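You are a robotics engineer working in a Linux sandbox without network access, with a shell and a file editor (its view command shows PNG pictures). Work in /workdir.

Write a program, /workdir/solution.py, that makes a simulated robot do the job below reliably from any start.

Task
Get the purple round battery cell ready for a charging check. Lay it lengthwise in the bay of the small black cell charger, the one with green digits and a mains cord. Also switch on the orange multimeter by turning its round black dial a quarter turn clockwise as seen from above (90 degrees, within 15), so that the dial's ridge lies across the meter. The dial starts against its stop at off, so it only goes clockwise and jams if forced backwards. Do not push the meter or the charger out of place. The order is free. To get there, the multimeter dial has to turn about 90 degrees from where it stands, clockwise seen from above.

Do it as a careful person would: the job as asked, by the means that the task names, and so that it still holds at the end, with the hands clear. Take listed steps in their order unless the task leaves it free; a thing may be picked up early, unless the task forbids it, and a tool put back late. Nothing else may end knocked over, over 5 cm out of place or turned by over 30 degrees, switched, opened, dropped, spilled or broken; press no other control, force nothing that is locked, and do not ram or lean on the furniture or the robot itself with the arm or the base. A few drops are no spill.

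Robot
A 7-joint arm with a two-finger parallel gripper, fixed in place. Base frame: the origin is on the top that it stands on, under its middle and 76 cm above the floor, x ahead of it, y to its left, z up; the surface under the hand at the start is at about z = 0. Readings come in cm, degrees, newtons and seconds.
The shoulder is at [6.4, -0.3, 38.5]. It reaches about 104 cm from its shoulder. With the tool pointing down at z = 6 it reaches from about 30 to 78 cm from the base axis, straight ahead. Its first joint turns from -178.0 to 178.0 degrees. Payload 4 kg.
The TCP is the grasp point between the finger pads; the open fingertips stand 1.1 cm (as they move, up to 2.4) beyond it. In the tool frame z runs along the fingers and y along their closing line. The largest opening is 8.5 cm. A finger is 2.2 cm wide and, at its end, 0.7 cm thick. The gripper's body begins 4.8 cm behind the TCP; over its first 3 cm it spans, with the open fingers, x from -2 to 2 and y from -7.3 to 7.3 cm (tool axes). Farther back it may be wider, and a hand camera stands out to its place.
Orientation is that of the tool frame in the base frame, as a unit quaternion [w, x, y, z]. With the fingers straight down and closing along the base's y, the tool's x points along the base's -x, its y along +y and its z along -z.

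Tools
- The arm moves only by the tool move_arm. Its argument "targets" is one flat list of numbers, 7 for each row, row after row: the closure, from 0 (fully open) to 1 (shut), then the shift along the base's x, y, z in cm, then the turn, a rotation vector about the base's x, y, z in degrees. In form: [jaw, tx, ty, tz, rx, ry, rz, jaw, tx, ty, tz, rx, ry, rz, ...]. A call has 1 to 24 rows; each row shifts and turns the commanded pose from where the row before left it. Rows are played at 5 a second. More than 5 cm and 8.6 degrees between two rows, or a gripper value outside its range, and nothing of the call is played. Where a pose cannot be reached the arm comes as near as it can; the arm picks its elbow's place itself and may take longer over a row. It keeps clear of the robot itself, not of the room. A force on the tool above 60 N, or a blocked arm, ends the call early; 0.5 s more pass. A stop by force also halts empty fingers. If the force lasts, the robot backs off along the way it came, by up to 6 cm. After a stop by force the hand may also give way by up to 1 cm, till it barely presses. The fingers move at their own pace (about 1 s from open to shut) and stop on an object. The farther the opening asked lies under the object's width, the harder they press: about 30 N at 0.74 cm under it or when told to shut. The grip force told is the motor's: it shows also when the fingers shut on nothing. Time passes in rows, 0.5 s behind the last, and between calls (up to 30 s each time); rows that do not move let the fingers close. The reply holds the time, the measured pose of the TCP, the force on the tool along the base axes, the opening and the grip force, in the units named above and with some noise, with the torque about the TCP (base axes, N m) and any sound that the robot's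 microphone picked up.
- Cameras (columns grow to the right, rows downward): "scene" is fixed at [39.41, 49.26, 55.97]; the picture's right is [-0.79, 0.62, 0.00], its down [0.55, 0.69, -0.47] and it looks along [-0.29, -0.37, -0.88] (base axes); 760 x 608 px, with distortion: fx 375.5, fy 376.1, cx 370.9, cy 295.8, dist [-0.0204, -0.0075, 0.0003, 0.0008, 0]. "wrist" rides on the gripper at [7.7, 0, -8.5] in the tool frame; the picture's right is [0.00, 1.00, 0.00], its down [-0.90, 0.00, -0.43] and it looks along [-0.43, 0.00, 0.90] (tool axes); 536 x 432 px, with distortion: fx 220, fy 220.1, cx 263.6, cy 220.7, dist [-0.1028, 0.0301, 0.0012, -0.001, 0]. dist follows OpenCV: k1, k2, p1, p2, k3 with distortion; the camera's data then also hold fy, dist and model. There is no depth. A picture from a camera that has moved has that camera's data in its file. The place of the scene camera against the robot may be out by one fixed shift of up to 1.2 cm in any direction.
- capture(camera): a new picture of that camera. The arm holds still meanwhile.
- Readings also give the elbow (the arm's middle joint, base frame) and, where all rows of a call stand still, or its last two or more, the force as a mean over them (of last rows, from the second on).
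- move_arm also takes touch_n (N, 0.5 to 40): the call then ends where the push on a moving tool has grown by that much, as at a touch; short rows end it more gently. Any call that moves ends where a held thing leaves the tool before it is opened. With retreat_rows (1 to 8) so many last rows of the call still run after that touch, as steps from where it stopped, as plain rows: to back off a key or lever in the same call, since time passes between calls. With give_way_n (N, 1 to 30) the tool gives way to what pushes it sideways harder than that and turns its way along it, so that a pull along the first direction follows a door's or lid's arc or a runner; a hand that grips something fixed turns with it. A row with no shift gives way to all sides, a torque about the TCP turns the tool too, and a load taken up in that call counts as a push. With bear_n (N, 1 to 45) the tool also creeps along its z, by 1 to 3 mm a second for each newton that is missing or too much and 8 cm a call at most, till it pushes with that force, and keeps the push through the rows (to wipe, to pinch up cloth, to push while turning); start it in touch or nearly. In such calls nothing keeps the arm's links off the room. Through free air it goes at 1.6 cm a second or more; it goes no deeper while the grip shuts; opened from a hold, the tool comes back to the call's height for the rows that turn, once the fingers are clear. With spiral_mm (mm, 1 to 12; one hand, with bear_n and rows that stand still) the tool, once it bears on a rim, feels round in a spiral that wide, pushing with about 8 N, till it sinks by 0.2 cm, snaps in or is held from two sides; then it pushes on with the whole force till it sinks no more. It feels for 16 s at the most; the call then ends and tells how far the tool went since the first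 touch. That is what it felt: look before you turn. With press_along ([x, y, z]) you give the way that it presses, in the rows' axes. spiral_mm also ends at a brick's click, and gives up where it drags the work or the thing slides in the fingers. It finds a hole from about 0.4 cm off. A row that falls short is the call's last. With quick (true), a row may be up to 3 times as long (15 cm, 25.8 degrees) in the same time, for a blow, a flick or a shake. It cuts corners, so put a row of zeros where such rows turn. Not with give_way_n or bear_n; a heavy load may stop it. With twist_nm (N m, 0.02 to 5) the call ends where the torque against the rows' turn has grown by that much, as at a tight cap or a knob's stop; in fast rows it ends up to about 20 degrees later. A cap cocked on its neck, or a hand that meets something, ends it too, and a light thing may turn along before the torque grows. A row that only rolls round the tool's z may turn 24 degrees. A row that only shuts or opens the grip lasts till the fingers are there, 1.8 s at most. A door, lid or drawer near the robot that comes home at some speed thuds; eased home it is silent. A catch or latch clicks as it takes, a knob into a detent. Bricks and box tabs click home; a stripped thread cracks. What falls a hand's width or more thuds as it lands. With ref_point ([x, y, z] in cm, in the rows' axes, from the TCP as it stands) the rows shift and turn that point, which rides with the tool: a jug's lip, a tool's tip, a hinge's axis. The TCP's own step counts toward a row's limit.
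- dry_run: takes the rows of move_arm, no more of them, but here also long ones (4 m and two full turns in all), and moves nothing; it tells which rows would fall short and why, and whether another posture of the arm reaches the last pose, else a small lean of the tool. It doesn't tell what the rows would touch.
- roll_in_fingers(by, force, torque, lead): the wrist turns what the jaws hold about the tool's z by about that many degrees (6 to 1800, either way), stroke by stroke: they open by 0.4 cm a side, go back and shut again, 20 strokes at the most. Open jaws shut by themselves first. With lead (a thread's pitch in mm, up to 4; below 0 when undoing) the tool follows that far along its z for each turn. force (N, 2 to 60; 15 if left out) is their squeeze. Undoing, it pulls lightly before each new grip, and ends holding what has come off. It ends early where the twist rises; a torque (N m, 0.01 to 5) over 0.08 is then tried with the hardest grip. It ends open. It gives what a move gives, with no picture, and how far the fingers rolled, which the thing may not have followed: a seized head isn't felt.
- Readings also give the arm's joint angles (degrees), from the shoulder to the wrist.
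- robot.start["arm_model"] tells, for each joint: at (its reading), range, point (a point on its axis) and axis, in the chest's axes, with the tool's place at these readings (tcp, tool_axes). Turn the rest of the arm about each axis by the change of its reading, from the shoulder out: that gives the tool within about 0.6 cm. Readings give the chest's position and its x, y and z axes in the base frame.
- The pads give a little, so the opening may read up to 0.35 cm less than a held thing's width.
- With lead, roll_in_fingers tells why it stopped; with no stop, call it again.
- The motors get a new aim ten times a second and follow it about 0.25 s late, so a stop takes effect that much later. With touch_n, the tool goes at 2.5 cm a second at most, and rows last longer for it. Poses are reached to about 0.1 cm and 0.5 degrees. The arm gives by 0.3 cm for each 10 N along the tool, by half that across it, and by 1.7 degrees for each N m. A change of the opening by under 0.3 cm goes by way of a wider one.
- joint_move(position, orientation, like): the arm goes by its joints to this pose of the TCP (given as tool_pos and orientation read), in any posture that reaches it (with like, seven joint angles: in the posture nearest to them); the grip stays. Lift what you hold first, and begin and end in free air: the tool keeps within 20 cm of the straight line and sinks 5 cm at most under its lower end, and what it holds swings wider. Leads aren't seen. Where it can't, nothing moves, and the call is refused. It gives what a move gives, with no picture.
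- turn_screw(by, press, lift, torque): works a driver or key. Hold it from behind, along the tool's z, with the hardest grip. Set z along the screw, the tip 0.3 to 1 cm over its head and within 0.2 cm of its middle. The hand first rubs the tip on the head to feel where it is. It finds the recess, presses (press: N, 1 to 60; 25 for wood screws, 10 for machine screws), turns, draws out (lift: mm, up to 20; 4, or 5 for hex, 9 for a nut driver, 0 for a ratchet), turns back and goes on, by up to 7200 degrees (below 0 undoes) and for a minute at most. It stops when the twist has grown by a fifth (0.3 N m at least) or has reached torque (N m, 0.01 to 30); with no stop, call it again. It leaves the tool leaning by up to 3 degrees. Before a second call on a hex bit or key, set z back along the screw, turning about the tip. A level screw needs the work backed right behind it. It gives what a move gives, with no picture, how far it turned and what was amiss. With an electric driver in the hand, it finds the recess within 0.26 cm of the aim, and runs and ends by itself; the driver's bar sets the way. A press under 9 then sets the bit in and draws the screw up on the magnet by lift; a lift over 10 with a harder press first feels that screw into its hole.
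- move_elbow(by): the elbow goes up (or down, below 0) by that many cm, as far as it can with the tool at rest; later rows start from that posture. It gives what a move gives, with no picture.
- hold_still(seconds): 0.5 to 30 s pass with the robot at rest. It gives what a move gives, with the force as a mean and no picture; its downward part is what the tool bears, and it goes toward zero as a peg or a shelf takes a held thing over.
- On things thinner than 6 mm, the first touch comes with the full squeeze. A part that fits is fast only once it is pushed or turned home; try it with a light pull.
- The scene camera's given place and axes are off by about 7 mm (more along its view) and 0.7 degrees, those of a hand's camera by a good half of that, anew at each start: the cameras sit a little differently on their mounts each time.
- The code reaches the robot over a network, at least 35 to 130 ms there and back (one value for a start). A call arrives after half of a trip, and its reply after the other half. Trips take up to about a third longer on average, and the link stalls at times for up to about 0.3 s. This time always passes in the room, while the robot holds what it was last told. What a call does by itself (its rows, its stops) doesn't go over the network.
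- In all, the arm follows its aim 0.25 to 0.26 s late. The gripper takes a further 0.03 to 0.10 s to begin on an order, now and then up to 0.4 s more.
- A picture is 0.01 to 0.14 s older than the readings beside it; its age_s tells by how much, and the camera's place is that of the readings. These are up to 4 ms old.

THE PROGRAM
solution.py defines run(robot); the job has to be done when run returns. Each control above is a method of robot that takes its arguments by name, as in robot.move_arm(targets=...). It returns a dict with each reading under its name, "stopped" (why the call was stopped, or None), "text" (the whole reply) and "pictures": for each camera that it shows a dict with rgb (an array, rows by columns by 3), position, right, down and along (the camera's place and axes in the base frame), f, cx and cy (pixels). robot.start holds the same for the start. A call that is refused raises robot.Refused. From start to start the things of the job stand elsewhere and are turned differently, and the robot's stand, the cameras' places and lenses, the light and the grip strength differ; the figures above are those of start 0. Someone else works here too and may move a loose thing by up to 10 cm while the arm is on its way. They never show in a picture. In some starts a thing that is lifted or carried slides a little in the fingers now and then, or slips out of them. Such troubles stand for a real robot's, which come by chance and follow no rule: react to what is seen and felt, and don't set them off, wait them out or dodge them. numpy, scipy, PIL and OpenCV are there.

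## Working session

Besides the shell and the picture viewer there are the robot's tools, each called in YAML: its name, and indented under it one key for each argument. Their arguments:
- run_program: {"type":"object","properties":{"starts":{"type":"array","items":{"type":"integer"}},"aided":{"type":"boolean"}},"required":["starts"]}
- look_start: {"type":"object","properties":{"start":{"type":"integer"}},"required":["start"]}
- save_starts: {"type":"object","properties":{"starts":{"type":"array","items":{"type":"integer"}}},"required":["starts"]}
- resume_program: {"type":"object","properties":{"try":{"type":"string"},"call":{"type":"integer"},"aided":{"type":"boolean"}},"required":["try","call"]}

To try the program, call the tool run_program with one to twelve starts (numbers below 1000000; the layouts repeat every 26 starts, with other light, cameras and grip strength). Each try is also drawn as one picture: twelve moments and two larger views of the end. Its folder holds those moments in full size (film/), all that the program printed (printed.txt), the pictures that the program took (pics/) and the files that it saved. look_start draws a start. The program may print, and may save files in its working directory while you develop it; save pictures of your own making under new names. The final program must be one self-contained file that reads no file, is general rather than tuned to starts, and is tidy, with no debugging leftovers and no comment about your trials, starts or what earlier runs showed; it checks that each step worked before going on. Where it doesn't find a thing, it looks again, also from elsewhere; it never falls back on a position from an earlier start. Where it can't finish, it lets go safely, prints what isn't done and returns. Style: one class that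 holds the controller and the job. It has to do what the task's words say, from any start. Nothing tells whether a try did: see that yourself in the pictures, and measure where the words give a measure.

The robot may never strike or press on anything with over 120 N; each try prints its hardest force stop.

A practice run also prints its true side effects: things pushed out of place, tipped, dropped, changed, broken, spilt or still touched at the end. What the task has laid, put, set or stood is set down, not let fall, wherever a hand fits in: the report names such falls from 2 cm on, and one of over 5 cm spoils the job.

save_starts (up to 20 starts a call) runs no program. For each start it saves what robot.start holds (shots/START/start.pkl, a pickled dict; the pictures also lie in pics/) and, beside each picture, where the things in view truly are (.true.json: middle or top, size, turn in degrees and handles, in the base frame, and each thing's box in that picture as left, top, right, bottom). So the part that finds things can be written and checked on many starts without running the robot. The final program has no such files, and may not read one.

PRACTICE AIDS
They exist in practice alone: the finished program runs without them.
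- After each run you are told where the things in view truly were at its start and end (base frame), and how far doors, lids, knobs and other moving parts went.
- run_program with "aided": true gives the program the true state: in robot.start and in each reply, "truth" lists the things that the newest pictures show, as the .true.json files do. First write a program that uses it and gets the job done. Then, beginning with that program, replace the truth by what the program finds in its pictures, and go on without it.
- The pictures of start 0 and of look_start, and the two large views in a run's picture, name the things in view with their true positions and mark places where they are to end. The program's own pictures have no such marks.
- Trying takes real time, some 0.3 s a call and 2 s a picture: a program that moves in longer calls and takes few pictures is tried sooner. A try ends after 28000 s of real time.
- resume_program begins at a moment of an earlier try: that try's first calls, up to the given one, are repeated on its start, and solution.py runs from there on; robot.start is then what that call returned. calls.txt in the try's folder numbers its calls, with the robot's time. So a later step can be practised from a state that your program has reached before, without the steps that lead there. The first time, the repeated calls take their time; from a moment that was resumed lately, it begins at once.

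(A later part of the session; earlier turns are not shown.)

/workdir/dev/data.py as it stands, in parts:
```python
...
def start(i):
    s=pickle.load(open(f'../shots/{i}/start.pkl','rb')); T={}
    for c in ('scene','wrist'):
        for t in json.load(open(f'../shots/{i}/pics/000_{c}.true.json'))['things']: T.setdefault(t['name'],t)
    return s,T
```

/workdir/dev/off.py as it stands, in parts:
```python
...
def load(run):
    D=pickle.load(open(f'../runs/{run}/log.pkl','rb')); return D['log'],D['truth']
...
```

```bash
cd /workdir/dev; cat main.py | sed -n 470,1000p
```

```text
        """The charger, by its green display at the end of a long dark body."""
        hue = self.hues(view)
        beside = np.vstack([patch(-1.5, 7, -3, -3), patch(-1.5, 7, 3, 3), patch(-2.8, -2.8, -2, 2)])
        parts = [(hue.green, patch(-0.4, 0.4, -1.3, 1.3)),
                 (hue.grey * (1 - hue.green), patch(1.2, 8.0, -1.8, 1.8)),
                 (1 - 0.7 * hue.grey, beside)]
        return self.search(view, parts, at_height(near, CHARGER_TOP), reach, 0.6)

    def fit_charger(self, view, charger):
        """The charger, from the edges of its display and of its sides."""
        hue, gap = self.hues(view), self.edge_gap(view, charger.place)
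        aside = (self.camera(view)[0] - charger.place) @ spin(charger.heading)[:, 1]
        walls = [(-1.3, 1.3, CHARGER_TOP), (2.3, 3.5 if gap < 0.15 else 8.5, BAY_WALL_TOP)]

        def sides(half):
            return np.vstack([patch(x0, x1, side * half, side * half,
                                    (0.2 if side * aside > CHARGER_HALF_WIDTH else top) - CHARGER_TOP)
                              for side in (-1, 1) for x0, x1, top in walls])

        parts = [(np.clip(-hue.magenta, 0, 1), frame(*CHARGER_DISPLAY, -gap), frame(*CHARGER_DISPLAY, gap)),
                 (np.clip(hue.warmth, -0.8, 0), sides(CHARGER_HALF_WIDTH + gap), sides(CHARGER_HALF_WIDTH - gap))]
        charger = self.fit_level(view, parts, charger)
        return charger if charger.contrast[0] > 0.2 else None

    def spot_cell(self, view, near, reach, least, height=CELL_RADIUS):
        """The cell, as a purple bar of its size with no purple around it."""
        purple = self.hues(view).purple
        parts = [(purple, patch(-3.0, 3.0, -0.6, 0.6)),
                 (1 - purple, frame(-3.9, 3.9, -1.5, 1.5)),
                 (1 - purple, np.vstack([patch(end, end, -0.6, 0.6) for end in (-4.3, 4.3)]))]
        return self.search(view, parts, at_height(near, height), reach, least)

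    def cell_outline(self, view, centre, axis, grow):
        """Points on the cell's outline in this view: its sides, and its ends clear of the metal poles."""
        sight = self.camera(view)[0] - centre
        facing = sight - (sight @ axis) * axis
        facing /= np.linalg.norm(facing)
        across = np.cross(axis, facing)
        radius, half = CELL_RADIUS + grow, CELL_HALF + grow
        along = np.linspace(-3.0, 3.0, 25)[:, None] * axis
        ends = []
        for end in (-1, 1):
            face_seen = end * sight @ axis > CELL_HALF
            angles = np.linspace(32, 64, 6) if face_seen else np.linspace(5, 60, 6)
            angles = np.radians(np.r_[-angles, angles])[:, None]
            rim = np.sin(angles) * across + np.cos(angles) * (-facing if face_seen else facing)
            ends.append(end * half * axis + (radius - 0.02) * rim)
        return centre + np.vstack([along + radius * across, along - radius * across]), centre + np.vstack(ends)

    def fit_cell(self, view, pose, guess, spread):
        """Fit the cell's outline; pose(values) gives its middle and its axis."""
        def edges(values):
            return zip(*(self.cell_outline(view, *pose(values), grow) for grow in (-gap, gap)))

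        def hull(pixels):
            return cv2.fillConvexPoly(np.zeros_like(sleeve), cv2.convexHull(np.round(pixels).astype(np.int32)), 1)

        place, axis = pose(np.array(guess, float))
        gap = self.edge_gap(view, place)
        red, green, blue = cv2.split(cv2.GaussianBlur(np.exp(view.log) - 6, (0, 0), 0.6))
        sleeve = red * np.exp(-self.bench[0]) + 0.37 * blue * np.exp(-self.bench[1]) - 1.37 * green
        sleeve /= max(5, np.percentile(self.sample(view, sleeve, place + np.linspace(-3, 3, 25)[:, None] * axis), 75))
        nearby = hull(self.project(view, np.vstack(self.cell_outline(view, place, axis, 0.9))))
        purple = np.argwhere(nearby * self.hues(view).purple * (sleeve > 0.2) > 0.5)[:, ::-1]
        if len(purple) < 30:
            return None
        values, contrast = self.fit_edges(view, [0.6 * np.clip(sleeve, 0, 1.5)] * 2, edges, guess, spread,
                                          [0.5 * hull(purple)] * 2)
        place, axis = pose(values)
        cell = SimpleNamespace(place=place, axis=axis, heading=bearing(axis), values=values, contrast=contrast)
        return cell if contrast.min() > 0.1 else None

    def lying_cell(self, view, near, reach):
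        """The cell where it lies level, on the bench or on top of the charger or the meter; or None."""
        def fit(place):
            return self.fit_cell(view, lambda v: (at_height(v, place[2]), spin(v[2])[:, 0]),
                                 [*place[:2], rough.heading], [0.3, 0.3, 5])

        rough = self.spot_cell(view, near, reach, 0.5, near[2])
        if not rough:
            return None
        sight = self.camera(view)[0] - rough.place
        places = {level: rough.place + sight * (level + CELL_RADIUS - near[2]) / sight[2]
                  for level in (0.0, BAY_WALL_TOP, CHARGER_TOP)}
        resting = [place for level, place in places.items() if self.surface_under(place) == level] or [places[0.0]]
        return max(filter(None, map(fit, resting)), key=lambda cell: cell.contrast.sum(), default=None)

    def held_cell(self, view):
        """The cell in the fingers, or None. Its values are its middle in the tool's frame, its skew and its pitch."""
        def pose(values):
            return self.place + self.axes @ values[:3], self.axes @ direction(*values[3:])

        expected = self.place + GRASP_DEPTH * self.axes[:, 2]
        rough = self.spot_cell(view, expected, 3.0, 0.4, expected[2])
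        return rough and self.fit_cell(view, pose, [(rough.place - expected) @ self.axes[:, 0], 0, GRASP_DEPTH, 0, 0],
                                       [0.3, 0.1, 0.25, 1, 1])

    def plus_sign(self, view, cell):
        """How purple the end facing the camera is: the sleeve rings the plus button, the minus end is bare."""
        axis = cell.axis * np.sign((view.place - cell.place) @ cell.axis)
        face = [cell.place + CELL_HALF * axis + aside * np.cross(axis, UP) + rise * UP
                for aside in (-0.55, -0.45, 0.45, 0.55) for rise in (-0.2, -0.1, 0.0, 0.1)]
        return self.sample(view, self.hues(view).magenta, np.array(face)).mean()

    # ------------------------------------------------------------------ survey

    def look_out(self, spot):
        self.travel(at_height(spot, LOOKOUT_HEIGHT), (-180, 0, 0), FULL_OPENING)
        return self.look()

    def survey(self):
        """Find the three things from above and calibrate the hand camera over the bench."""
        self.go_home()
        views, charger_view = [], None
        for spot in LOOKOUTS:
            views.append(self.look_out(spot))
            view = views[-1]
            if self.bench is None:
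                self.bench = self.bench_colour(view)
            self.meter = self.meter or self.spot_meter(view, spot, 35)
            self.cell = self.cell or self.spot_cell(view, spot, 35, 0.7)
            charger = self.spot_charger(view, spot, 35)
            if charger:
                self.charger, charger_view = charger, view
            if len(views) > 1 and self.meter and self.cell and self.charger:
                break
        views = views[:2]
        middle = self.meter.place if self.meter else at_height(LOOKOUTS[0], 0)
        for shift, height, yaw in (((-4, 8), 14, -270), ((-4, -2), 14, -90), ((-7, 0), 9, -180),
                                   ((-8, 4), 18, -225), ((-8, 0), 18, -135)):
            self.travel(at_height(middle[:2] + shift, height), (yaw, 0, 0))
            views.append(self.look())
            if len(views) >= 5 and self.calibrate(views):
                break
        else:
            raise RuntimeError('the hand camera could not be calibrated')
        if self.charger:
            self.charger = self.spot_charger(charger_view, self.charger.place, 4) or self.charger
            self.charger = self.corner = self.fit_charger(charger_view, self.charger) or self.charger

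    # ------------------------------------------------------------------ the meter

    def inspect_meter(self):
        """Measure the meter and its pointer from straight above, looking again from higher up if need be."""
        if not self.meter:
            raise RuntimeError('the meter was not found')
        for height, yaw in ((9, -180), (16, -180), (9, -225), (12, -135), (9, -180)):
            self.travel(at_height(self.meter.place + 7 * spin(yaw)[:, 0], height), (yaw, 0, 0), FULL_OPENING)
            view = self.look()
            rough = self.spot_meter(view, self.meter.place, 14)
            if rough:
                below = np.linalg.norm((rough.place - view.place)[:2]) < 3
                self.meter = rough
                meter = below and self.fit_meter(view, rough)
                if meter:
                    self.meter = meter
                    return meter
        raise RuntimeError('the dial could not be made out')

    def turn_dial(self, meter, angle):
        """Pinch the ridge and turn it clockwise, bearing down so that the meter does not turn along."""
        yaw = self.handy_yaw(meter.pointer - angle / 2, meter.place, 180) + angle / 2
        above = at_height(meter.place, RIDGE_TOP + FINGERTIP + 0.6)
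        self.travel(above, (yaw, 0, 0), 1.9)
        touched = self.move_exactly(above, (yaw, 0, 0)) and self.feel(-2.0 * UP, 3, step=0.1)
        if touched and abs(self.place[2] - FINGERTIP - DIAL_TOP) < 0.4:
            self.set_opening(0.42)
            if 0.3 < self.width < 0.9 and self.play([np.zeros(6)] * 6, bear_n=12):
                count = int(np.ceil(abs(angle) / 6))
                self.play([(0, 0, 0, 0, 0, -angle / count)] * count + [np.zeros(6)] * 2, bear_n=12)
            self.set_opening(1.7)
        self.back_off(3.5)

    def switch_meter_on(self):
        """At off the pointer faces the display; turn it until it stands a quarter turn clockwise of that."""
        for tries_left in (3, 2, 1, 0):
            meter = self.inspect_meter()
            missing = 90 - wrap(meter.heading - meter.pointer)
            if abs(missing) <= (6 if tries_left else 13):
                return
            if tries_left:
                self.turn_dial(meter, missing)
        raise RuntimeError(f'the dial is {missing:.0f} degrees from its goal')

    # ------------------------------------------------------------------ the cell

    def find_cell(self):
        """Look for the cell from where the hand is, then from higher up, then from the lookouts."""
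        def views():
            for height in (CARRY_HEIGHT, 20):
                self.travel(at_height(self.place, max(height, self.place[2])), self.attitude)
                yield self.look(), 18
            for spot in LOOKOUTS:
                yield self.look_out(spot), 35

        if self.width < 3.2:
            self.set_opening(3.4)
        for view, reach in views():
            rough = self.spot_cell(view, self.place, reach, 0.6)
            if rough:
                self.cell = self.lying_cell(view, rough.place, 1.0) or rough
                return
        raise RuntimeError('the cell was not found')

    def track_cell(self, view, reach):
        """Measure the cell again, keeping the sense of its heading. Returns how far it is out; None if unseen."""
        before, cell = self.cell, self.lying_cell(view, self.cell.place, reach)
        if not cell:
            return None
        turned = wrap(cell.heading - before.heading, 180)
        cell.heading = before.heading + turned
        self.cell = cell
        return max(np.linalg.norm(cell.place - before.place), abs(turned) / 12)

    def grasp_for(self, way):
        """The hand's pose and opening for this way of taking the cell, and the place to look at it from."""
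        turn, shift, lean, pitch = way
        opening, width = (8.0, 2 * CELL_HALF) if turn % 180 else (2.9, 2 * CELL_RADIUS)
        attitude = np.array([self.handy_yaw(self.cell.heading + turn, self.cell.place), lean, pitch])
        across, closing, along = hand_axes(attitude).T
        low_corner = 1.1 * abs(across[2]) + (opening / 2 + 0.7) * abs(closing[2])
        overlap = min(OVERLAP, (CELL_RADIUS - 0.1 - low_corner) / -along[2])
        place = self.cell.place + shift * spin(attitude[0])[:, 0] - (fingertip(width) - overlap) * along
        hover = place - 5.4 * along + (3.0 * across if way == PLAIN else 0)
        return SimpleNamespace(place=place, hover=hover, along=along, attitude=attitude, opening=opening)

    def best_way(self):
        """The simplest way to take the cell that leaves the hand room and has not kept failing at this place."""
        def cost(way):
            turn, shift, lean, pitch = way
            effort = 0.3 + (way != PLAIN) + 1.5 * (turn % 180 != 0) + abs(shift) / 2 + abs(lean) / 8 + abs(pitch) / 18
            grasp = self.grasp_for(way)
            outline = hand_outline(grasp.opening)
            room = min(self.clearance(outline, place, grasp.attitude) for place in (grasp.place, grasp.hover))
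            return effort * (1 + tried.count(way)) + 3 * max(0, 0.5 - room) + 30 * max(0, 0.1 - room)

        tried = [way for way, place in self.grasps_tried if np.linalg.norm(place - self.cell.place) < 2.5]
        return min(WAYS, key=cost)

    def close_on_cell(self, way):
        """Lower the fingers around the cell and shut them; for the plain grasp, see first that it is still there."""
        grasp = self.grasp_for(way)
        if self.move_exactly(grasp.place - 3.6 * grasp.along, grasp.attitude):
            self.feel(((grasp.place - self.place) @ grasp.along - 0.1) * grasp.along, 4, step=0.25)
        down = (grasp.place - self.place) @ grasp.along < 0.4
        out = self.track_cell(self.look(), 2.0) if down and way == PLAIN else 0
        if down and out is not None and out < 0.5:
            self.move(self.grasp_for(way).place, grasp.attitude)
            self.set_opening(0)
            if self.holds_cell():
                length = np.linspace(-3.3, 3.3, 7)[:, None] * spin(self.cell.heading)[:, 0]
                self.load = (self.cell.place + length - CELL_RADIUS * UP - self.place) @ self.axes
                return True
            self.set_opening(grasp.opening)
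        self.back_off(5.0)
        return False

    def pick_cell(self):
        """Take the cell. True if it is held as the bay needs it: by its middle, plus end toward the camera."""
        other_end = None
        self.cell.heading = self.attitude[0] + wrap(self.cell.heading - self.attitude[0], 180)
        for _ in range(16):
            way = self.best_way()
            self.grasps_tried.append((way, self.cell.place))
            grasp = self.grasp_for(way)
            self.travel(grasp.hover, grasp.attitude, grasp.opening)
            view = self.look()
            out = self.track_cell(view, 13)
            if out is None and way == PLAIN:
                self.find_cell()
            elif out is None or out < 1.0:
                sign = self.plus_sign(view, self.cell) if way == PLAIN else 1.0
                if sign < 0.3 and (other_end is None or sign < other_end - 0.02):
                    self.cell.heading += 180
                    other_end = sign if other_end is None else -1.0
                    continue
                if self.close_on_cell(way):
                    self.grasps_tried = []
                    return way == PLAIN
                self.find_cell()
            other_end = None
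        raise RuntimeError('the cell could not be grasped')

    def set_cell_down(self):
        """Put the held cell down on the free bench or, if the way there is blocked, right where the hand is."""
        try:
            self.travel(self.by_corner(*CLEARING, CARRY_HEIGHT), self.attitude)
        finally:
            if self.holds_cell():
                self.feel((1.0 - self.place[2]) * UP, 3, step=0.2)
                self.set_opening(self.width + 1.2)
                self.back_off(5.0)

    # ------------------------------------------------------------------ the charger

    def by_charger(self, along, aside, height):
        return at_height(self.charger.place + spin(self.charger.heading) @ [along, aside, 0], height)

    def near_bay(self, place):
        return np.linalg.norm(place - self.by_charger(SEAT_ALONG, 0, place[2])) < 3.5

    def track_charger(self, view):
        """Measure the charger again, searching around its last place if it is not right there."""
        charger = self.fit_charger(view, self.charger)
        rough = not charger and self.spot_charger(view, self.charger.place, 12)
        self.charger = charger or rough and self.fit_charger(view, rough) or self.charger

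    def bay_attitude(self):
        """The fingers close across the bay, and the camera is on the side of the plus contact."""
        return np.array([self.handy_yaw(self.charger.heading, self.charger.place), BAY_LEAN, 0])

    def carry_to_bay(self):
        """Carry the cell low over the bench, turning where there is room. False if it slides or is lost."""
        gate, *lane = [self.by_corner(*spot) for spot in BAY_APPROACH]
        held = self.travel(gate, self.bay_attitude() * [1, 0, 0]) and self.held_cell(self.look())
        if not held or abs(held.values[0]) > 0.9 or abs(held.values[2] - GRASP_DEPTH) > 0.35:
            return False
        return self.follow([np.r_[place, self.bay_attitude()] for place in lane], 2.0)

    def lower_into_bay(self):
        """Line the held cell up with the bay by sight, lower it between the contacts and let go if it went in."""
        nudges = [0.0, -0.25, 0.25, -0.45]
        for _ in range(14):
            view = self.look()
            held = self.holds_cell() and self.held_cell(view)
            if not held or not nudges:
                return
            self.track_charger(view)
            pitch = held.values[4] if abs(held.values[4]) > 4 else 0
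            attitude = self.bay_attitude() + [0, 0, pitch]
            above = self.by_charger(SEAT_ALONG + nudges[0], 0, SEAT_HEIGHT + 2.2)
            miss = above - held.place
            if np.linalg.norm(miss[:2]) > 0.14 or abs(miss[2]) > 0.4 or abs(attitude - self.attitude).max() > 3:
                self.move_exactly(above - hand_axes(attitude) @ held.values[:3], attitude, step=1.0)
                continue
            self.feel(-2.3 * UP, 8, step=0.1)
            if (self.place + self.axes @ held.values[:3])[2] < SEAT_HEIGHT + 1.25 or not self.holds_cell():
                self.set_opening(2.4)
                self.back_off(3.0)
                return
            self.move(self.place + 1.5 * UP, step=1.0)
            nudges.pop(0)

    def cell_in_bay(self):
        """Look from above whether the cell lies lengthwise in the bay, seated or not."""
        self.travel(self.by_corner(*BAY_APPROACH[-1]), self.bay_attitude(), 3.4)
        view = self.look()
        self.track_charger(view)
        seat, turn = self.by_charger(SEAT_ALONG, 0, SEAT_HEIGHT), spin(self.charger.heading)
        cell = self.fit_cell(view, lambda v: (seat + turn @ v[:3], turn @ direction(*v[3:])),
                             [0, 0, 0.4, 0, 0], [0.2, 0.2, 0.4, 3, 2])
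        return cell is not None and all(abs(cell.values) < [0.7, 0.6, 1.6, 8, 16])

    def press_cell(self, along):
        """Press on the cell with the shut fingertips; returns how far its top then is above a seated cell's."""
        attitude = self.bay_attitude()
        top = self.by_charger(SEAT_ALONG + along, 0, SEAT_HEIGHT + CELL_RADIUS)
        self.set_opening(0.1)
        self.move_exactly(top + 2.0 * UP - FINGERTIP * hand_axes(attitude)[:, 2], attitude, step=1.0)
        self.feel(-3.0 * UP, 10, step=0.15)
        tip = self.place + FINGERTIP * self.axes[:, 2]
        self.back_off(2.5)
        return tip[2] - top[2]

    def seat_cell(self):
        """Press a cell that lies in the bay down between the contacts; True once it is seen and felt to be home."""
        for presses in ([0], [1.8, -1.8, 0], [-1.8, 1.8, 0]):
            if not self.cell_in_bay():
                return False
            proud = [self.press_cell(along) for along in presses][-1]
            if abs(proud) < 0.25:
                return self.cell_in_bay()
        return False

    def load_charger(self):
        """Bring the cell to the bay, taking it anew from wherever it lies after a slip or a poor grasp."""
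        if not self.charger:
            raise RuntimeError('the charger was not found')
        if not self.cell:
            self.find_cell()
        for _ in range(12):
            if self.near_bay(self.cell.place) and self.seat_cell():
                return
            if self.pick_cell() and self.carry_to_bay():
                self.lower_into_bay()
            if self.holds_cell():
                self.set_cell_down()
            if self.near_bay(self.place) and self.seat_cell():
                return
            self.find_cell()
        raise RuntimeError('the cell would not go into the bay')

    # ------------------------------------------------------------------ the job

    def clear_hand(self):
        """Set down what is still held and take the hand away from everything."""
        if self.holds_cell():
            self.set_cell_down()
        self.go_home()

    def attempt(self, step, otherwise):
        """Do a step, starting it afresh with a clear hand if it fails. Says so if it stays undone."""
        for _ in range(3):
            try:
                step()
                return True
            except (RuntimeError, self.robot.Refused) as error:
                trouble, self.cell = error, None
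            with suppress(RuntimeError, self.robot.Refused):
                self.clear_hand()
        print(f'Not done: {otherwise} ({trouble}).')
        return False

    def run(self):
        if not self.attempt(self.survey, 'the meter is not switched on and the cell is not in the charger'):
            return
        steps = [self.attempt(self.switch_meter_on, 'the meter is not switched on'),
                 self.attempt(self.load_charger, 'the cell is not seated in the charger'),
                 self.attempt(self.clear_hand, 'the hand is not clear')]
        if all(steps):
            print('Done: the meter is on and the cell lies in the charger.')


def run(robot):
    Job(robot).run()
```

```bash
cd /workdir/dev; cat debug.py; cat scen.py; cat build.sh; cat brief.py; ls ../runs | tail -30; wc ../runs/016_start2/log.txt
```

```text
# ---- development logging
import time as _t, pickle as _pk
def _fmt(x):
    if isinstance(x, SimpleNamespace):
        return '{' + ' '.join(f'{k}={_fmt(v)}' for k, v in vars(x).items() if k not in ('log', 'lens', 'dist', 'axes')) + '}'
    if isinstance(x, (np.ndarray, list, tuple)):
        try: return str(np.round(np.array(x, float), 2).tolist())
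        except Exception: return '..'
    if isinstance(x, (float, np.floating)): return f'{x:.2f}'
    return str(x)
class _Spy:
    def __init__(s, robot): s._r = robot; s.start = robot.start; s.Refused = robot.Refused; s.f = open('log.txt', 'w'); s.n = 0; s.pics = []; s.job = None; s.truth = {}
    def w(s, *a): print(*a, file=s.f, flush=True)
    def __getattr__(s, name):
        def call(**kw):
            r = getattr(s._r, name)(**kw); s.n += 1
            for x in r.get('truth') or []: s.truth[x['name']] = x
            if name == 'capture':
                j = s.job; c = s.truth.get('round cell')
                s.pics.append(dict(r['pictures'][kw['camera']], tag=s.n, p=j.place, R=j.axes, att=j.attitude, mount=j.mount, bench=j.bench, cell=c, width=j.width))
                s.w(f'#{s.n} capture pic{len(s.pics)-1}', *((c['centre'], c['yaw'], c.get('tilt'), 'tool', _fmt((np.array(c['centre']) - j.place) @ j.axes)) if c else ()))
            else:
                t = r['text']; snd = t[t.find('heard'):].split('\n')[0][:60] if 'heard' in t else ''
                s.w(f"#{s.n} {name[:5]} n={len(kw.get('targets', [])) // 7}", {k: v for k, v in kw.items() if k in ('touch_n', 'bear_n')} or '', 't', r['time_s'], r['tool_pos'], 'j7', '/'.join(str(round(a)) for a in r['joint angles']), 'F', r['force'], 'w', r['grip_width'], r['finger_force'], ('STOP ' + r['stopped'][:70]) if r['stopped'] else '', snd, *(('cell', _fmt((np.array(s.truth['round cell']['centre']) - r['tool_pos']) @ Rotation.from_quat(np.roll(r['orientation'], -1)).as_matrix())) if 'round cell' in s.truth and 1.4 < r['grip_width'] < 1.85 and r['finger_force'] > 3 else ()))
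            return r
        return call
def run(robot):
    spy = _Spy(robot); job = Job(spy); spy.job = job
    for name in dir(Job):
        if name in ('calibrate', 'plus_sign', 'cell_in_bay', 'press_cell', 'seat_cell', 'fit_cell', 'lower_into_bay', 'carry_to_bay', 'find_cell', 'fit_meter', 'fit_charger', 'pick_cell', 'best_way', 'set_cell_down', 'close_on_cell', 'go_home') or name.startswith('spot_'):
            def wrapd(f, name):
                def g(*a, **k):
                    r = f(*a, **k); spy.w('   ', name, _fmt(r), _fmt(job.mount) if name == 'calibrate' else ''); return r
                return g
            setattr(job, name, wrapd(getattr(job, name), name))
    import os, json
    spy.w('cwd', os.getcwd())
    if _SCEN:
        first = [True]; orig = job.carry_to_bay
        def carry():
            if not first: return orig()
            first.pop()
            key = min(_SCEN, key=lambda k: np.linalg.norm(np.array(k) - robot.start['tool_pos'][:2]))
            drop = _SCEN[key]; spy.w('SCENARIO', drop)
            x, y, z, turn, lean = drop
            att = job.bay_attitude() * [1, 0, 0] + [turn, lean, 0]
            job.travel(job.by_corner(*BAY_APPROACH[0]), att)
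            job.travel(job.by_corner(y - 47.55, 29.5 - x, z + 1.75) - [1.75 * hand_axes(att)[0, 2], 0, 0], att)
            job.set_opening(3.0); job.play([np.zeros(6)] * 8); return False
        job.carry_to_bay = carry
    try: job.run()
    finally: _pk.dump(dict(log=spy.pics, truth=spy.truth), open('log.pkl', 'wb'))
_SCEN = {(55.37, -9.53): (31.0, 53, 3.3, 0, -24), (38.38, 34.27): (27.6, 53, 3.3, 0, -10), (28.49, 36.11): (42, 44.2, 3, 90, -30), (43.96, 33.61): (52, 15.6, 2.8, 90, 10), (41.63, 33.55): (50, 11, 3.7, 30, 0), (54.12, 4.93): (29.0, 44.0, 7, 0, -10)}
cd /workdir/dev
if [ "$1" = final ]; then cp main.py ../solution.py; else cat main.py scen.py debug.py > ../solution.py; fi
python -m py_compile ../solution.py && echo built
import sys,re
t=open(f'/workdir/runs/{sys.argv[1]}/log.txt').read().split('\n')
a=int(sys.argv[2]) if len(sys.argv)>2 else None; b=int(sys.argv[3]) if len(sys.argv)>3 else 9999
on=False; n=0
import numpy as np
for l in t:
    m=re.match(r'#(\d+)',l)
    if m: n=int(m.group(1))
    if l.startswith('SCENARIO') and a is None or a is not None and n>=a: on=True
    if not on or n>b: continue
    if ' move_' in l:
        F=np.linalg.norm(eval(re.search(r'F (\[.*?\])',l).group(1)))
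        if 'touch_n' in l or 'STOP' in l or F>3.5 or 'heard' in l or '-v' in sys.argv:
            l=re.sub(r' t [\d.]+| j7 \S+|move_ |stopped in | the force on the tool|\{.touch_n.: |\}','',l); print(l.replace(', ',',').replace('changed by as much as was ask',''))
    elif 'capture' in l: print(re.sub(r' tool.*|capture ','',l).replace(', ',','))
    elif 'fit_cell' in l: print('  fit',' '.join(re.findall(r'place=(\[.*?\])',l)+re.findall(r'heading=(\S+)',l)+re.findall(r'contrast=(\[.*?\])',l)).replace(', ',',') or None)
    elif 'spot_cell' in l:
        if 'None' in l: print('  spot None')
    elif 'fit_charger' in l or 'find_cell' in l: pass
    else: print(' ',l.strip().replace(', ',',').replace('.0',''))
010_start8
011_start0
011_start3
012_start1
012_start2
012_start4
012_start6
012_start7
012_start8
013_start0
013_start10
013_start11
013_start12
013_start13
013_start3
013_start5
013_start9
014_start13
015_start0
015_start1
015_start2
015_start3
015_start4
015_start6
015_start7
016_start1
016_start2
016_start6
016_start8
016_start9
  133  1674 11476 ../runs/016_start2/log.txt
```

```bash
cd /workdir/dev; grep -n "SCENARIO" ../runs/016_start2/log.txt; awk '/SCENARIO/{f=1} f' ../runs/016_start2/log.txt | cut -c1-260 | head -90
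```

```text
60:SCENARIO (31.0, 53, 3.3, 0, -24)
SCENARIO (31.0, 53, 3.3, 0, -24)
#39 move_ n=2  t 76.4 [49.17, 15.54, 7.59] j7 12/49/-12/104/19/28/-16 F [0.9, 0.3, -1.0] w 1.72 43.1   cell [0.13, -0.01, 1.69]
#40 move_ n=15  t 80.0 [35.93, 26.0, 7.29] j7 51/48/-6/132/-60/-28/-84 F [0.3, -0.1, -1.0] w 1.72 42.4   cell [0.11, 0.04, 1.72]
#41 move_ n=1  t 80.8 [35.78, 25.99, 9.35] j7 54/44/-4/133/-65/-24/-80 F [0.0, -0.1, -0.5] w 1.72 42.4   cell [0.1, -0.02, 1.71]
#42 move_ n=4  t 82.2 [30.33, 31.59, 9.03] j7 67/45/-4/128/-85/-25/-72 F [0.0, -0.4, -0.4] w 1.72 43.0   cell [0.1, 0.02, 1.67]
#43 move_ n=7  t 84.3 [30.27, 48.05, 9.51] j7 66/53/-16/97/-120/-42/-35 F [-0.4, -0.7, 0.0] w 1.72 42.9   cell [0.06, -0.06, 1.68]
#44 move_ n=2  t 85.4 [30.22, 48.13, 4.76] j7 68/59/-13/96/-116/-39/-41 F [0.6, 0.0, -1.0] w 1.72 42.7   cell [0.13, 0.02, 1.7]
#45 move_ n=2  t 86.5 [30.28, 48.09, 4.73] j7 68/59/-13/96/-116/-38/-41 F [0.8, -0.1, 0.3] w 2.98 0.0  
#46 move_ n=8  t 88.7 [30.28, 48.1, 4.73] j7 68/59/-13/96/-116/-38/-41 F [-1.0, -0.3, -0.2] w 2.98 0.0  
#47 move_ n=1  t 89.5 [30.24, 48.09, 7.38] j7 67/56/-15/96/-118/-41/-38 F [1.1, -0.3, 0.3] w 2.98 0.0  
#48 move_ n=2  t 90.6 [28.65, 48.28, 7.27] j7 54/57/-27/92/-129/-42/-20 F [-0.9, 0.3, -0.1] w 2.98 0.1  
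#49 move_ n=2  t 91.8 [28.65, 48.28, 7.27] j7 54/57/-27/92/-129/-42/-20 F [0.2, 1.0, 0.1] w 3.39 0.0  
#50 capture pic9 [31.2, 48.1, 2.8] -90.0 0 tool [0.19, -1.74, 4.84]
    fit_charger {place=[29.48, 42.6, 2.6] heading=89.25 contrast=[0.78, 0.37]} 
    fit_cell {place=[30.73, 47.57, 4.07] axis=[0.06, 0.98, -0.2] heading=86.78 values=[-0.66, -1.19, 2.17, -2.48, -11.46] contrast=[0.61, 0.76]} 
    cell_in_bay False 
    seat_cell False 
#51 capture pic10 [31.2, 48.1, 2.8] -90.0 0 tool [0.19, -1.74, 4.84]
    spot_cell {place=[31.65, 49.53, 0.88] heading=102 score=0.73} 
    spot_cell {place=[31.65, 49.53, 0.88] heading=102 score=0.73} 
    fit_cell {place=[31.15, 48.21, 2.78] axis=[0.01, 1.0, 0.0] heading=89.63 values=[31.15, 48.21, 89.63] contrast=[0.21, 0.16]} 
    find_cell None 
#52 capture pic11 [31.2, 48.1, 2.8] -90.0 0 tool [0.19, -1.74, 4.84]
    fit_charger {place=[29.48, 42.6, 2.6] heading=89.46 contrast=[0.79, 0.37]} 
    fit_cell {place=[31.05, 48.16, 2.56] axis=[-0.02, 0.99, 0.14] heading=91.32 values=[-0.07, -1.52, 0.66, 1.86, 8.02] contrast=[0.37, 0.71]} 
    cell_in_bay False 
    seat_cell False 
    best_way [-90.0, 0.0, 0.0, -14.0] 
#53 move_ n=4  t 95.9 [28.66, 48.06, 20.84] j7 50/45/-35/89/-139/-57/-10 F [-0.3, -0.5, 1.1] w 3.39 0.0  
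#54 move_ n=24  t 101.2 [28.67, 36.79, 21.26] j7 23/65/-80/94/-120/-89/169 F [0.1, -0.6, -0.1] w 3.39 0.1  
#55 move_ n=10  t 102.8 [28.52, 35.05, 21.44] j7 26/86/-108/100/-101/-117/175 F [0.0, -0.3, 0.1] w 3.39 0.0  
#56 move_ n=4  t 103.8 [28.28, 34.8, 25.4] j7 25/80/-108/99/-106/-117/175 F [0.2, -0.7, -0.9] w 3.39 0.1  
#57 capture pic12 [31.2, 48.1, 2.8] -90.0 0 tool [13.63, 10.37, 20.07]
    spot_cell {place=[31.53, 48.55, 0.88] heading=90 score=0.99} 
    spot_cell {place=[31.53, 48.55, 0.88] heading=90 score=0.99} 
    fit_cell {place=[31.09, 48.15, 2.78] axis=[0.0, 1.0, 0.0] heading=89.87 values=[31.09, 48.15, 89.87] contrast=[0.4, 0.48]} 
    find_cell None 
#58 move_ n=24  t 109.9 [28.79, 47.01, 25.58] j7 32/51/-67/91/-122/-70/3 F [0.8, 0.0, 0.6] w 3.39 0.0  
#59 move_ n=3  t 111.1 [28.98, 48.51, 25.66] j7 40/50/-59/84/-126/-74/-17 F [-0.7, 0.9, 0.8] w 3.39 0.0  
#60 move_ n=5  t 112.8 [28.84, 48.34, 7.2] j7 44/65/-48/92/-110/-57/-31 F [1.1, -1.5, -0.3] w 3.39 0.0  
#61 capture pic13 [31.2, 48.1, 2.8] -90.0 0 tool [0.23, -1.56, 4.74]
    fit_charger {place=[29.47, 42.6, 2.6] heading=89.54 contrast=[0.8, 0.37]} 
    fit_cell {place=[31.03, 48.36, 2.56] axis=[0.04, 1.0, 0.03] heading=87.83 values=[0.12, -1.51, 0.66, -1.71, 1.75] contrast=[0.42, 0.53]} 
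    cell_in_bay False 
    seat_cell False 
    best_way [-90.0, -0.5, 0.0, -14.0] 
#62 move_ n=4  t 115.5 [28.88, 48.18, 21.18] j7 40/53/-58/88/-122/-69/-21 F [0.2, -0.9, -0.2] w 3.39 0.0  
#63 move_ n=24  t 120.8 [28.65, 36.5, 21.27] j7 22/74/-92/95/-112/-99/163 F [-0.2, 0.5, 0.1] w 3.39 0.1  
#64 move_ n=10  t 122.3 [28.64, 35.04, 21.24] j7 25/86/-108/100/-100/-117/175 F [-0.3, 0.0, 0.7] w 3.39 0.1  
#65 move_ n=4  t 123.3 [28.39, 34.93, 24.56] j7 26/81/-108/99/-104/-118/176 F [0.6, -0.4, -0.6] w 3.39 0.1  
#66 capture pic14 [31.2, 48.1, 2.8] -90.0 0 tool [13.31, 10.33, 19.26]
    spot_cell {place=[31.64, 48.43, 0.88] heading=90 score=0.99} 
    spot_cell {place=[31.64, 48.43, 0.88] heading=90 score=0.99} 
    fit_cell {place=[31.09, 48.15, 2.78] axis=[-0.0, 1.0, 0.0] heading=90.01 values=[31.09, 48.15, 90.01] contrast=[0.39, 0.48]} 
    find_cell None 
#67 move_ n=24  t 129.6 [28.47, 46.53, 24.48] j7 31/52/-68/93/-120/-70/0 F [0.7, 0.6, 1.6] w 3.39 0.1  
#68 move_ n=3  t 130.8 [28.44, 48.08, 24.38] j7 38/52/-61/86/-123/-73/-20 F [-0.5, 0.0, 0.4] w 3.39 0.1  
#69 move_ n=5  t 132.3 [28.53, 48.15, 7.66] j7 42/66/-51/92/-109/-59/-32 F [0.1, 0.5, -0.1] w 3.39 0.1  
#70 capture pic15 [31.2, 48.1, 2.8] -90.0 0 tool [0.01, -1.81, 5.24]
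    fit_charger {place=[29.44, 42.58, 2.6] heading=89.56 contrast=[0.8, 0.35]} 
    fit_cell {place=[30.84, 47.77, 3.55] axis=[0.02, 1.0, -0.07] heading=88.94 values=[-0.45, -1.35, 1.65, -0.62, -4.26] contrast=[0.44, 0.73]} 
    cell_in_bay False 
    seat_cell False 
    best_way [-90.0, 0.0, 0.0, -26.0] 
#71 move_ n=4  t 135.0 [28.63, 48.23, 22.54] j7 39/54/-60/87/-122/-72/-21 F [-0.4, -0.4, 0.6] w 3.39 0.0  
#72 move_ n=24  t 140.3 [28.71, 36.38, 22.74] j7 28/73/-89/87/-115/-106/165 F [-0.5, -0.2, 0.6] w 3.39 0.0  
#73 move_ n=10  t 141.8 [28.51, 34.84, 22.76] j7 30/79/-98/95/-105/-117/175 F [0.3, -0.4, -0.1] w 3.39 0.2  
#74 move_ n=3  t 142.5 [28.46, 34.77, 23.95] j7 30/78/-99/95/-107/-118/175 F [-0.1, 0.8, 0.0] w 3.39 0.0  
#75 move_ n=3  t 143.3 [28.33, 34.7, 24.98] j7 30/76/-99/95/-108/-117/175 F [-0.2, -0.3, -0.6] w 3.39 0.1  
#76 move_ n=3  t 144.3 [28.21, 34.65, 25.97] j7 30/75/-99/94/-109/-118/175 F [-0.3, -0.2, -0.1] w 3.39 0.1  
#77 move_ n=3  t 145.1 [27.92, 34.47, 27.78] j7 30/72/-99/94/-111/-118/175 F [-0.8, -0.4, -0.3] w 3.39 0.2  
#78 move_ n=2  t 145.9 [27.75, 34.46, 28.83] j7 30/71/-99/93/-112/-118/175 F [-0.3, 0.1, -0.5] w 3.39 0.2  
#79 move_ n=2  t 146.7 [27.59, 34.37, 29.65] j7 30/69/-99/93/-113/-118/175 F [0.7, 1.3, -0.5] w 3.39 0.1  
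#80 move_ n=2  t 147.4 [27.56, 34.32, 30.11] j7 30/69/-99/93/-114/-118/175 F [0.7, -0.1, -0.8] w 3.39 0.1  
```

```bash
cd /workdir/dev; for r in 016_start1 016_start6 016_start8 016_start9; do echo == $r; grep -E "^#[0-9]+ (move|joint)" ../runs/$r/log.txt | sed -E 's/ \{[^}]*\}//; s/ t [0-9.]+//; s/ F .*//; s/move_ //' | tail -62 | awk 'NR%2==0' ; done | cut -c1-90 | head -130; python - <<'E'
import pickle
s=pickle.load(open('/workdir/shots/0/start.pkl','rb'))
for j in s['arm_model']['joints'] if isinstance(s['arm_model'],dict) and 'joints' in s['arm_model'] else s['arm_model']: print(j)
E
```

```text
== 016_start1
#20 n=21 [53.04, 10.93, 5.3] j7 6/53/-10/99/16/29/-27
#22 n=6 [52.96, 10.99, 5.34] j7 7/53/-10/99/16/29/-27
#24 n=2  [52.88, 10.81, 5.33] j7 20/53/12/100/-19/30/-86
#26 n=1  [53.14, 11.05, 8.95] j7 22/49/14/99/-18/34/-87
#28 n=2  [45.8, 10.97, 8.88] j7 10/44/-7/113/13/23/-27
#31 n=7  [46.42, 19.06, 8.91] j7 29/46/5/107/-9/27/-71
#34 n=23  [43.11, 23.39, 8.08] j7 9/53/-36/108/52/37/50
#37 n=1 [45.03, 21.16, 6.13] j7 6/56/-34/106/53/36/53
#39 n=15 [44.92, 21.2, 2.73] j7 8/59/-31/106/57/31/50
#42 n=2  [44.97, 21.08, 2.65] j7 8/59/-31/106/57/31/50
#44 n=24  [37.23, 29.76, 7.27] j7 50/45/7/119/-25/8/-79
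#46 n=3  [36.04, 31.24, 13.23] j7 73/40/31/117/-32/23/-111
#48 n=7  [27.21, 53.03, 12.96] j7 95/56/40/84/-31/48/-139
#50 n=2  [27.41, 52.96, 5.14] j7 93/63/36/84/-35/40/-138
#52 n=1  [27.36, 53.02, 7.35] j7 93/61/37/84/-34/42/-138
#54 n=2  [28.77, 53.24, 7.35] j7 91/62/37/83/-34/43/-137
#59 n=1  [28.72, 53.37, 9.86] j7 92/59/38/83/-33/46/-138
#62 n=1 [27.87, 52.98, 8.28] j7 84/60/32/79/-36/51/-133
#64 n=14 [28.08, 52.95, 4.36] j7 83/64/30/79/-38/48/-132
#67 n=2  [27.99, 52.95, 4.66] j7 83/63/30/80/-38/47/-131
#69 n=7  [27.83, 36.47, 11.53] j7 79/44/30/112/-38/35/-114
#71 n=2  [36.02, 31.19, 7.3] j7 63/49/25/110/-40/29/-99
#74 n=3  [28.55, 46.19, 8.75] j7 92/55/38/98/-38/35/-128
#77 n=2 [29.21, 53.1, 5.88] j7 92/64/38/83/-38/43/-134
#80 n=2  [29.46, 53.09, 4.51] j7 91/65/38/82/-38/42/-134
#82 n=2  [28.96, 53.11, 7.35] j7 92/62/39/83/-37/44/-135
#85 n=1 [28.88, 53.23, 7.09] j7 93/63/40/83/-37/44/-137
#87 n=2  [28.49, 53.19, 7.53] j7 93/62/40/83/-37/44/-137
#89 n=2  [28.8, 53.28, 7.26] j7 93/62/40/82/-37/45/-137
#92 n=12  [45.69, 14.83, 33.64] j7 21/19/2/96/-1/64/-19
#94 joint n=0  [45.0, 14.96, 34.03] j7 21/18/0/97/0/65/-21
== 016_start6
#36 n=23  [56.74, 27.12, 8.08] j7 6/67/-47/77/52/58/122
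#39 n=1 [59.75, 27.46, 6.35] j7 6/72/-47/69/53/61/126
#41 n=14 [59.68, 27.33, 2.69] j7 7/74/-45/70/55/57/125
#44 n=2  [59.79, 27.41, 2.63] j7 7/75/-46/69/54/58/126
#46 n=24  [36.07, 31.14, 7.37] j7 1/58/-36/126/-11/-9/-8
#48 n=2  [42.03, 44.31, 4.85] j7 20/62/-28/102/-17/3/-14
#50 n=8  [42.06, 44.05, 4.62] j7 20/62/-28/102/-17/3/-13
#52 n=1  [41.92, 44.28, 7.51] j7 20/58/-28/103/-18/5/-14
#55 n=13  [41.65, 42.07, 7.52] j7 33/53/-9/105/-64/14/-68
#57 n=2  [41.71, 42.12, 6.95] j7 32/54/-11/105/-65/13/-65
#60 n=15 [42.03, 44.47, 2.26] j7 31/61/-15/100/-66/8/-62
#62 n=2  [41.99, 44.61, 2.15] j7 32/61/-14/99/-66/9/-63
#64 n=7  [47.08, 30.24, 7.42] j7 17/52/-8/108/-60/20/-55
#66 n=9 [47.21, 30.13, 2.15] j7 12/60/-15/106/-64/12/-47
#68 n=4  [47.03, 28.04, 6.65] j7 13/53/-10/109/-61/19/-51
#71 n=2  [47.11, 28.03, 7.26] j7 14/52/-9/109/-60/20/-52
#73 n=24  [44.98, 30.39, 8.01] j7 33/54/-15/92/27/44/36
#76 n=23  [50.06, 31.2, 8.05] j7 38/54/5/87/-7/40/-31
#79 n=1 [47.12, 31.22, 6.23] j7 40/54/5/92/-7/34/-32
#81 n=14 [47.04, 31.04, 2.72] j7 40/58/5/92/-8/31/-32
#84 n=2  [47.19, 31.1, 2.61] j7 40/58/5/92/-8/30/-32
#86 n=12  [36.14, 31.24, 7.27] j7 63/49/25/110/-40/29/-99
#89 n=3  [28.83, 46.05, 8.7] j7 92/55/38/98/-38/36/-127
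#92 n=2 [29.21, 53.27, 5.7] j7 92/64/38/83/-38/42/-134
#95 n=2  [29.11, 53.22, 4.54] j7 92/65/38/83/-38/41/-134
#97 n=2  [28.61, 53.22, 7.45] j7 93/62/39/83/-37/44/-135
#100 n=1 [28.73, 53.15, 7.09] j7 93/63/40/82/-37/45/-137
#102 n=2  [28.32, 53.28, 7.6] j7 94/62/40/83/-36/45/-137
#104 n=2  [28.82, 53.24, 7.6] j7 93/62/40/83/-37/44/-136
#107 n=12  [45.02, 15.07, 33.94] j7 30/18/12/97/-4/65/-17
#109 joint n=0  [45.04, 15.0, 34.02] j7 20/18/0/97/0/65/-21
== 016_start8
#31 n=9  [64.58, 17.35, 9.03] j7 22/60/12/68/-13/52/-80
#34 n=1 [63.66, 20.41, 6.24] j7 25/63/12/69/-14/50/-84
#36 n=15 [63.28, 20.43, 2.68] j7 25/66/11/69/-14/46/-83
#39 n=2  [63.51, 20.46, 2.64] j7 25/66/11/68/-15/47/-83
#41 n=12  [36.21, 26.18, 7.2] j7 48/48/3/109/9/30/-54
#43 n=2  [51.76, 10.46, 4.79] j7 20/54/1/99/16/32/-33
#45 n=8  [51.75, 10.46, 4.8] j7 20/54/1/99/16/32/-33
#47 n=1  [51.88, 10.52, 6.95] j7 19/51/1/99/16/34/-33
#50 n=12  [51.84, 11.03, 7.53] j7 22/50/14/103/-21/30/-85
#53 n=1 [51.86, 11.19, 5.55] j7 22/52/13/102/-22/29/-85
#55 n=1  [51.9, 11.13, 1.89] j7 21/57/12/101/-24/25/-84
#57 n=3  [52.01, 11.26, 7.48] j7 23/50/14/102/-20/31/-88
#59 n=24 [46.83, 24.75, 2.26] j7 40/57/14/100/-26/26/-101
#61 n=2  [46.79, 24.73, 1.91] j7 40/57/13/100/-26/26/-100
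#64 n=2  [46.9, 24.92, 7.06] j7 42/51/16/100/-24/32/-102
#66 n=12  [49.8, 24.63, 7.9] j7 26/51/-5/95/7/34/-36
#69 n=1 [46.78, 24.67, 6.31] j7 28/51/-4/100/6/28/-38
#72 n=1  [46.76, 24.68, 2.68] j7 29/56/-3/100/7/24/-38
#74 n=2  [46.93, 24.76, 7.26] j7 28/50/-5/100/7/30/-38
#77 n=7  [30.41, 37.22, 8.98] j7 81/47/27/113/-31/21/-124
#79 n=4  [28.91, 48.09, 7.3] j7 89/57/33/94/-31/35/-135
#83 n=23 [29.25, 48.34, 4.96] j7 88/59/31/93/-32/33/-134
#86 n=1 [29.2, 47.95, 5.75] j7 88/58/32/94/-32/33/-134
#89 n=2  [29.16, 48.05, 4.54] j7 88/60/31/93/-33/32/-134
#91 n=1  [29.0, 48.16, 7.59] j7 90/57/33/94/-31/35/-135
#94 n=2  [28.9, 48.25, 7.58] j7 90/56/33/94/-31/35/-135
#96 n=1 [28.97, 48.09, 7.11] j7 89/57/32/94/-32/34/-134
#98 n=2  [28.6, 47.98, 7.51] j7 90/56/33/94/-31/35/-135
#100 n=2  [28.88, 48.24, 7.52] j7 90/57/33/94/-31/35/-135
#103 n=12  [45.23, 14.89, 34.15] j7 32/19/14/97/-5/65/-16
#105 joint n=0  [45.04, 14.97, 34.02] j7 20/18/-1/97/0/65/-21
== 016_start9
#101 n=1 [50.89, 10.86, 8.72] j7 19/47/8/104/-11/30/-64
#103 n=4  [50.86, 10.8, 11.0] j7 19/44/9/104/-11/33/-64
#106 n=2  [50.84, 10.79, 10.96] j7 19/44/9/104/-11/33/-64
#108 n=1  [52.43, 8.29, 10.69] j7 16/46/9/102/-11/34/-60
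#111 n=1 [50.92, 10.89, 8.84] j7 18/47/8/104/-12/30/-62
#113 n=4  [51.02, 10.95, 10.95] j7 19/44/9/104/-12/32/-63
#116 n=2  [50.99, 10.91, 10.94] j7 19/44/9/104/-12/32/-63
#118 n=1  [51.6, 9.67, 10.69] j7 18/45/9/103/-12/33/-62
#121 n=14 [51.56, 9.65, 5.95] j7 16/51/7/103/-13/27/-60
#123 n=2  [51.54, 9.53, 10.97] j7 18/45/9/103/-12/33/-61
#126 n=1  [50.25, 12.16, 10.82] j7 22/44/10/104/-13/32/-64
#129 n=1 [50.15, 12.03, 8.83] j7 21/47/9/105/-13/29/-63
#131 n=1  [50.25, 12.05, 5.23] j7 20/51/8/105/-14/25/-62
#133 n=1  [50.25, 12.01, 7.26] j7 20/49/8/105/-14/28/-62
#135 n=24 [47.28, 30.1, 2.72] j7 43/58/11/93/-19/31/-80
#137 n=4  [47.25, 30.06, 7.65] j7 44/52/13/94/-18/36/-81
#140 n=2  [47.25, 30.01, 7.65] j7 44/52/13/94/-18/36/-81
#142 n=2  [49.59, 26.28, 7.91] j7 38/52/12/94/-17/36/-76
#145 n=14 [48.14, 28.91, 2.85] j7 42/58/12/93/-19/32/-79
#148 n=2  [48.04, 28.94, 2.65] j7 41/58/11/93/-19/30/-78
#150 n=5  [36.43, 30.97, 7.28] j7 58/48/19/110/-32/27/-106
#153 n=3  [28.96, 45.91, 8.66] j7 89/54/33/98/-31/33/-132
#156 n=2 [29.21, 53.17, 5.88] j7 90/62/34/83/-31/41/-138
#159 n=23 [29.19, 53.18, 4.51] j7 89/64/33/82/-32/40/-138
#161 n=2  [28.67, 53.17, 7.6] j7 91/60/35/83/-31/42/-139
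#163 n=2  [28.81, 53.12, 7.22] j7 91/61/35/83/-31/42/-140
#166 n=1 [29.04, 53.12, 7.23] j7 90/61/34/82/-31/43/-139
#168 n=2  [28.58, 53.13, 7.62] j7 91/61/35/83/-31/43/-140
#170 n=2  [28.86, 53.18, 7.27] j7 91/61/35/83/-31/42/-140
#173 n=12  [44.86, 15.17, 34.14] j7 25/18/5/97/-2/65/-19
#175 joint n=0  [45.04, 15.05, 34.0] j7 21/18/0/97/0/65/-21
at
range
point
axis
slides
tcp
tool_axes
```

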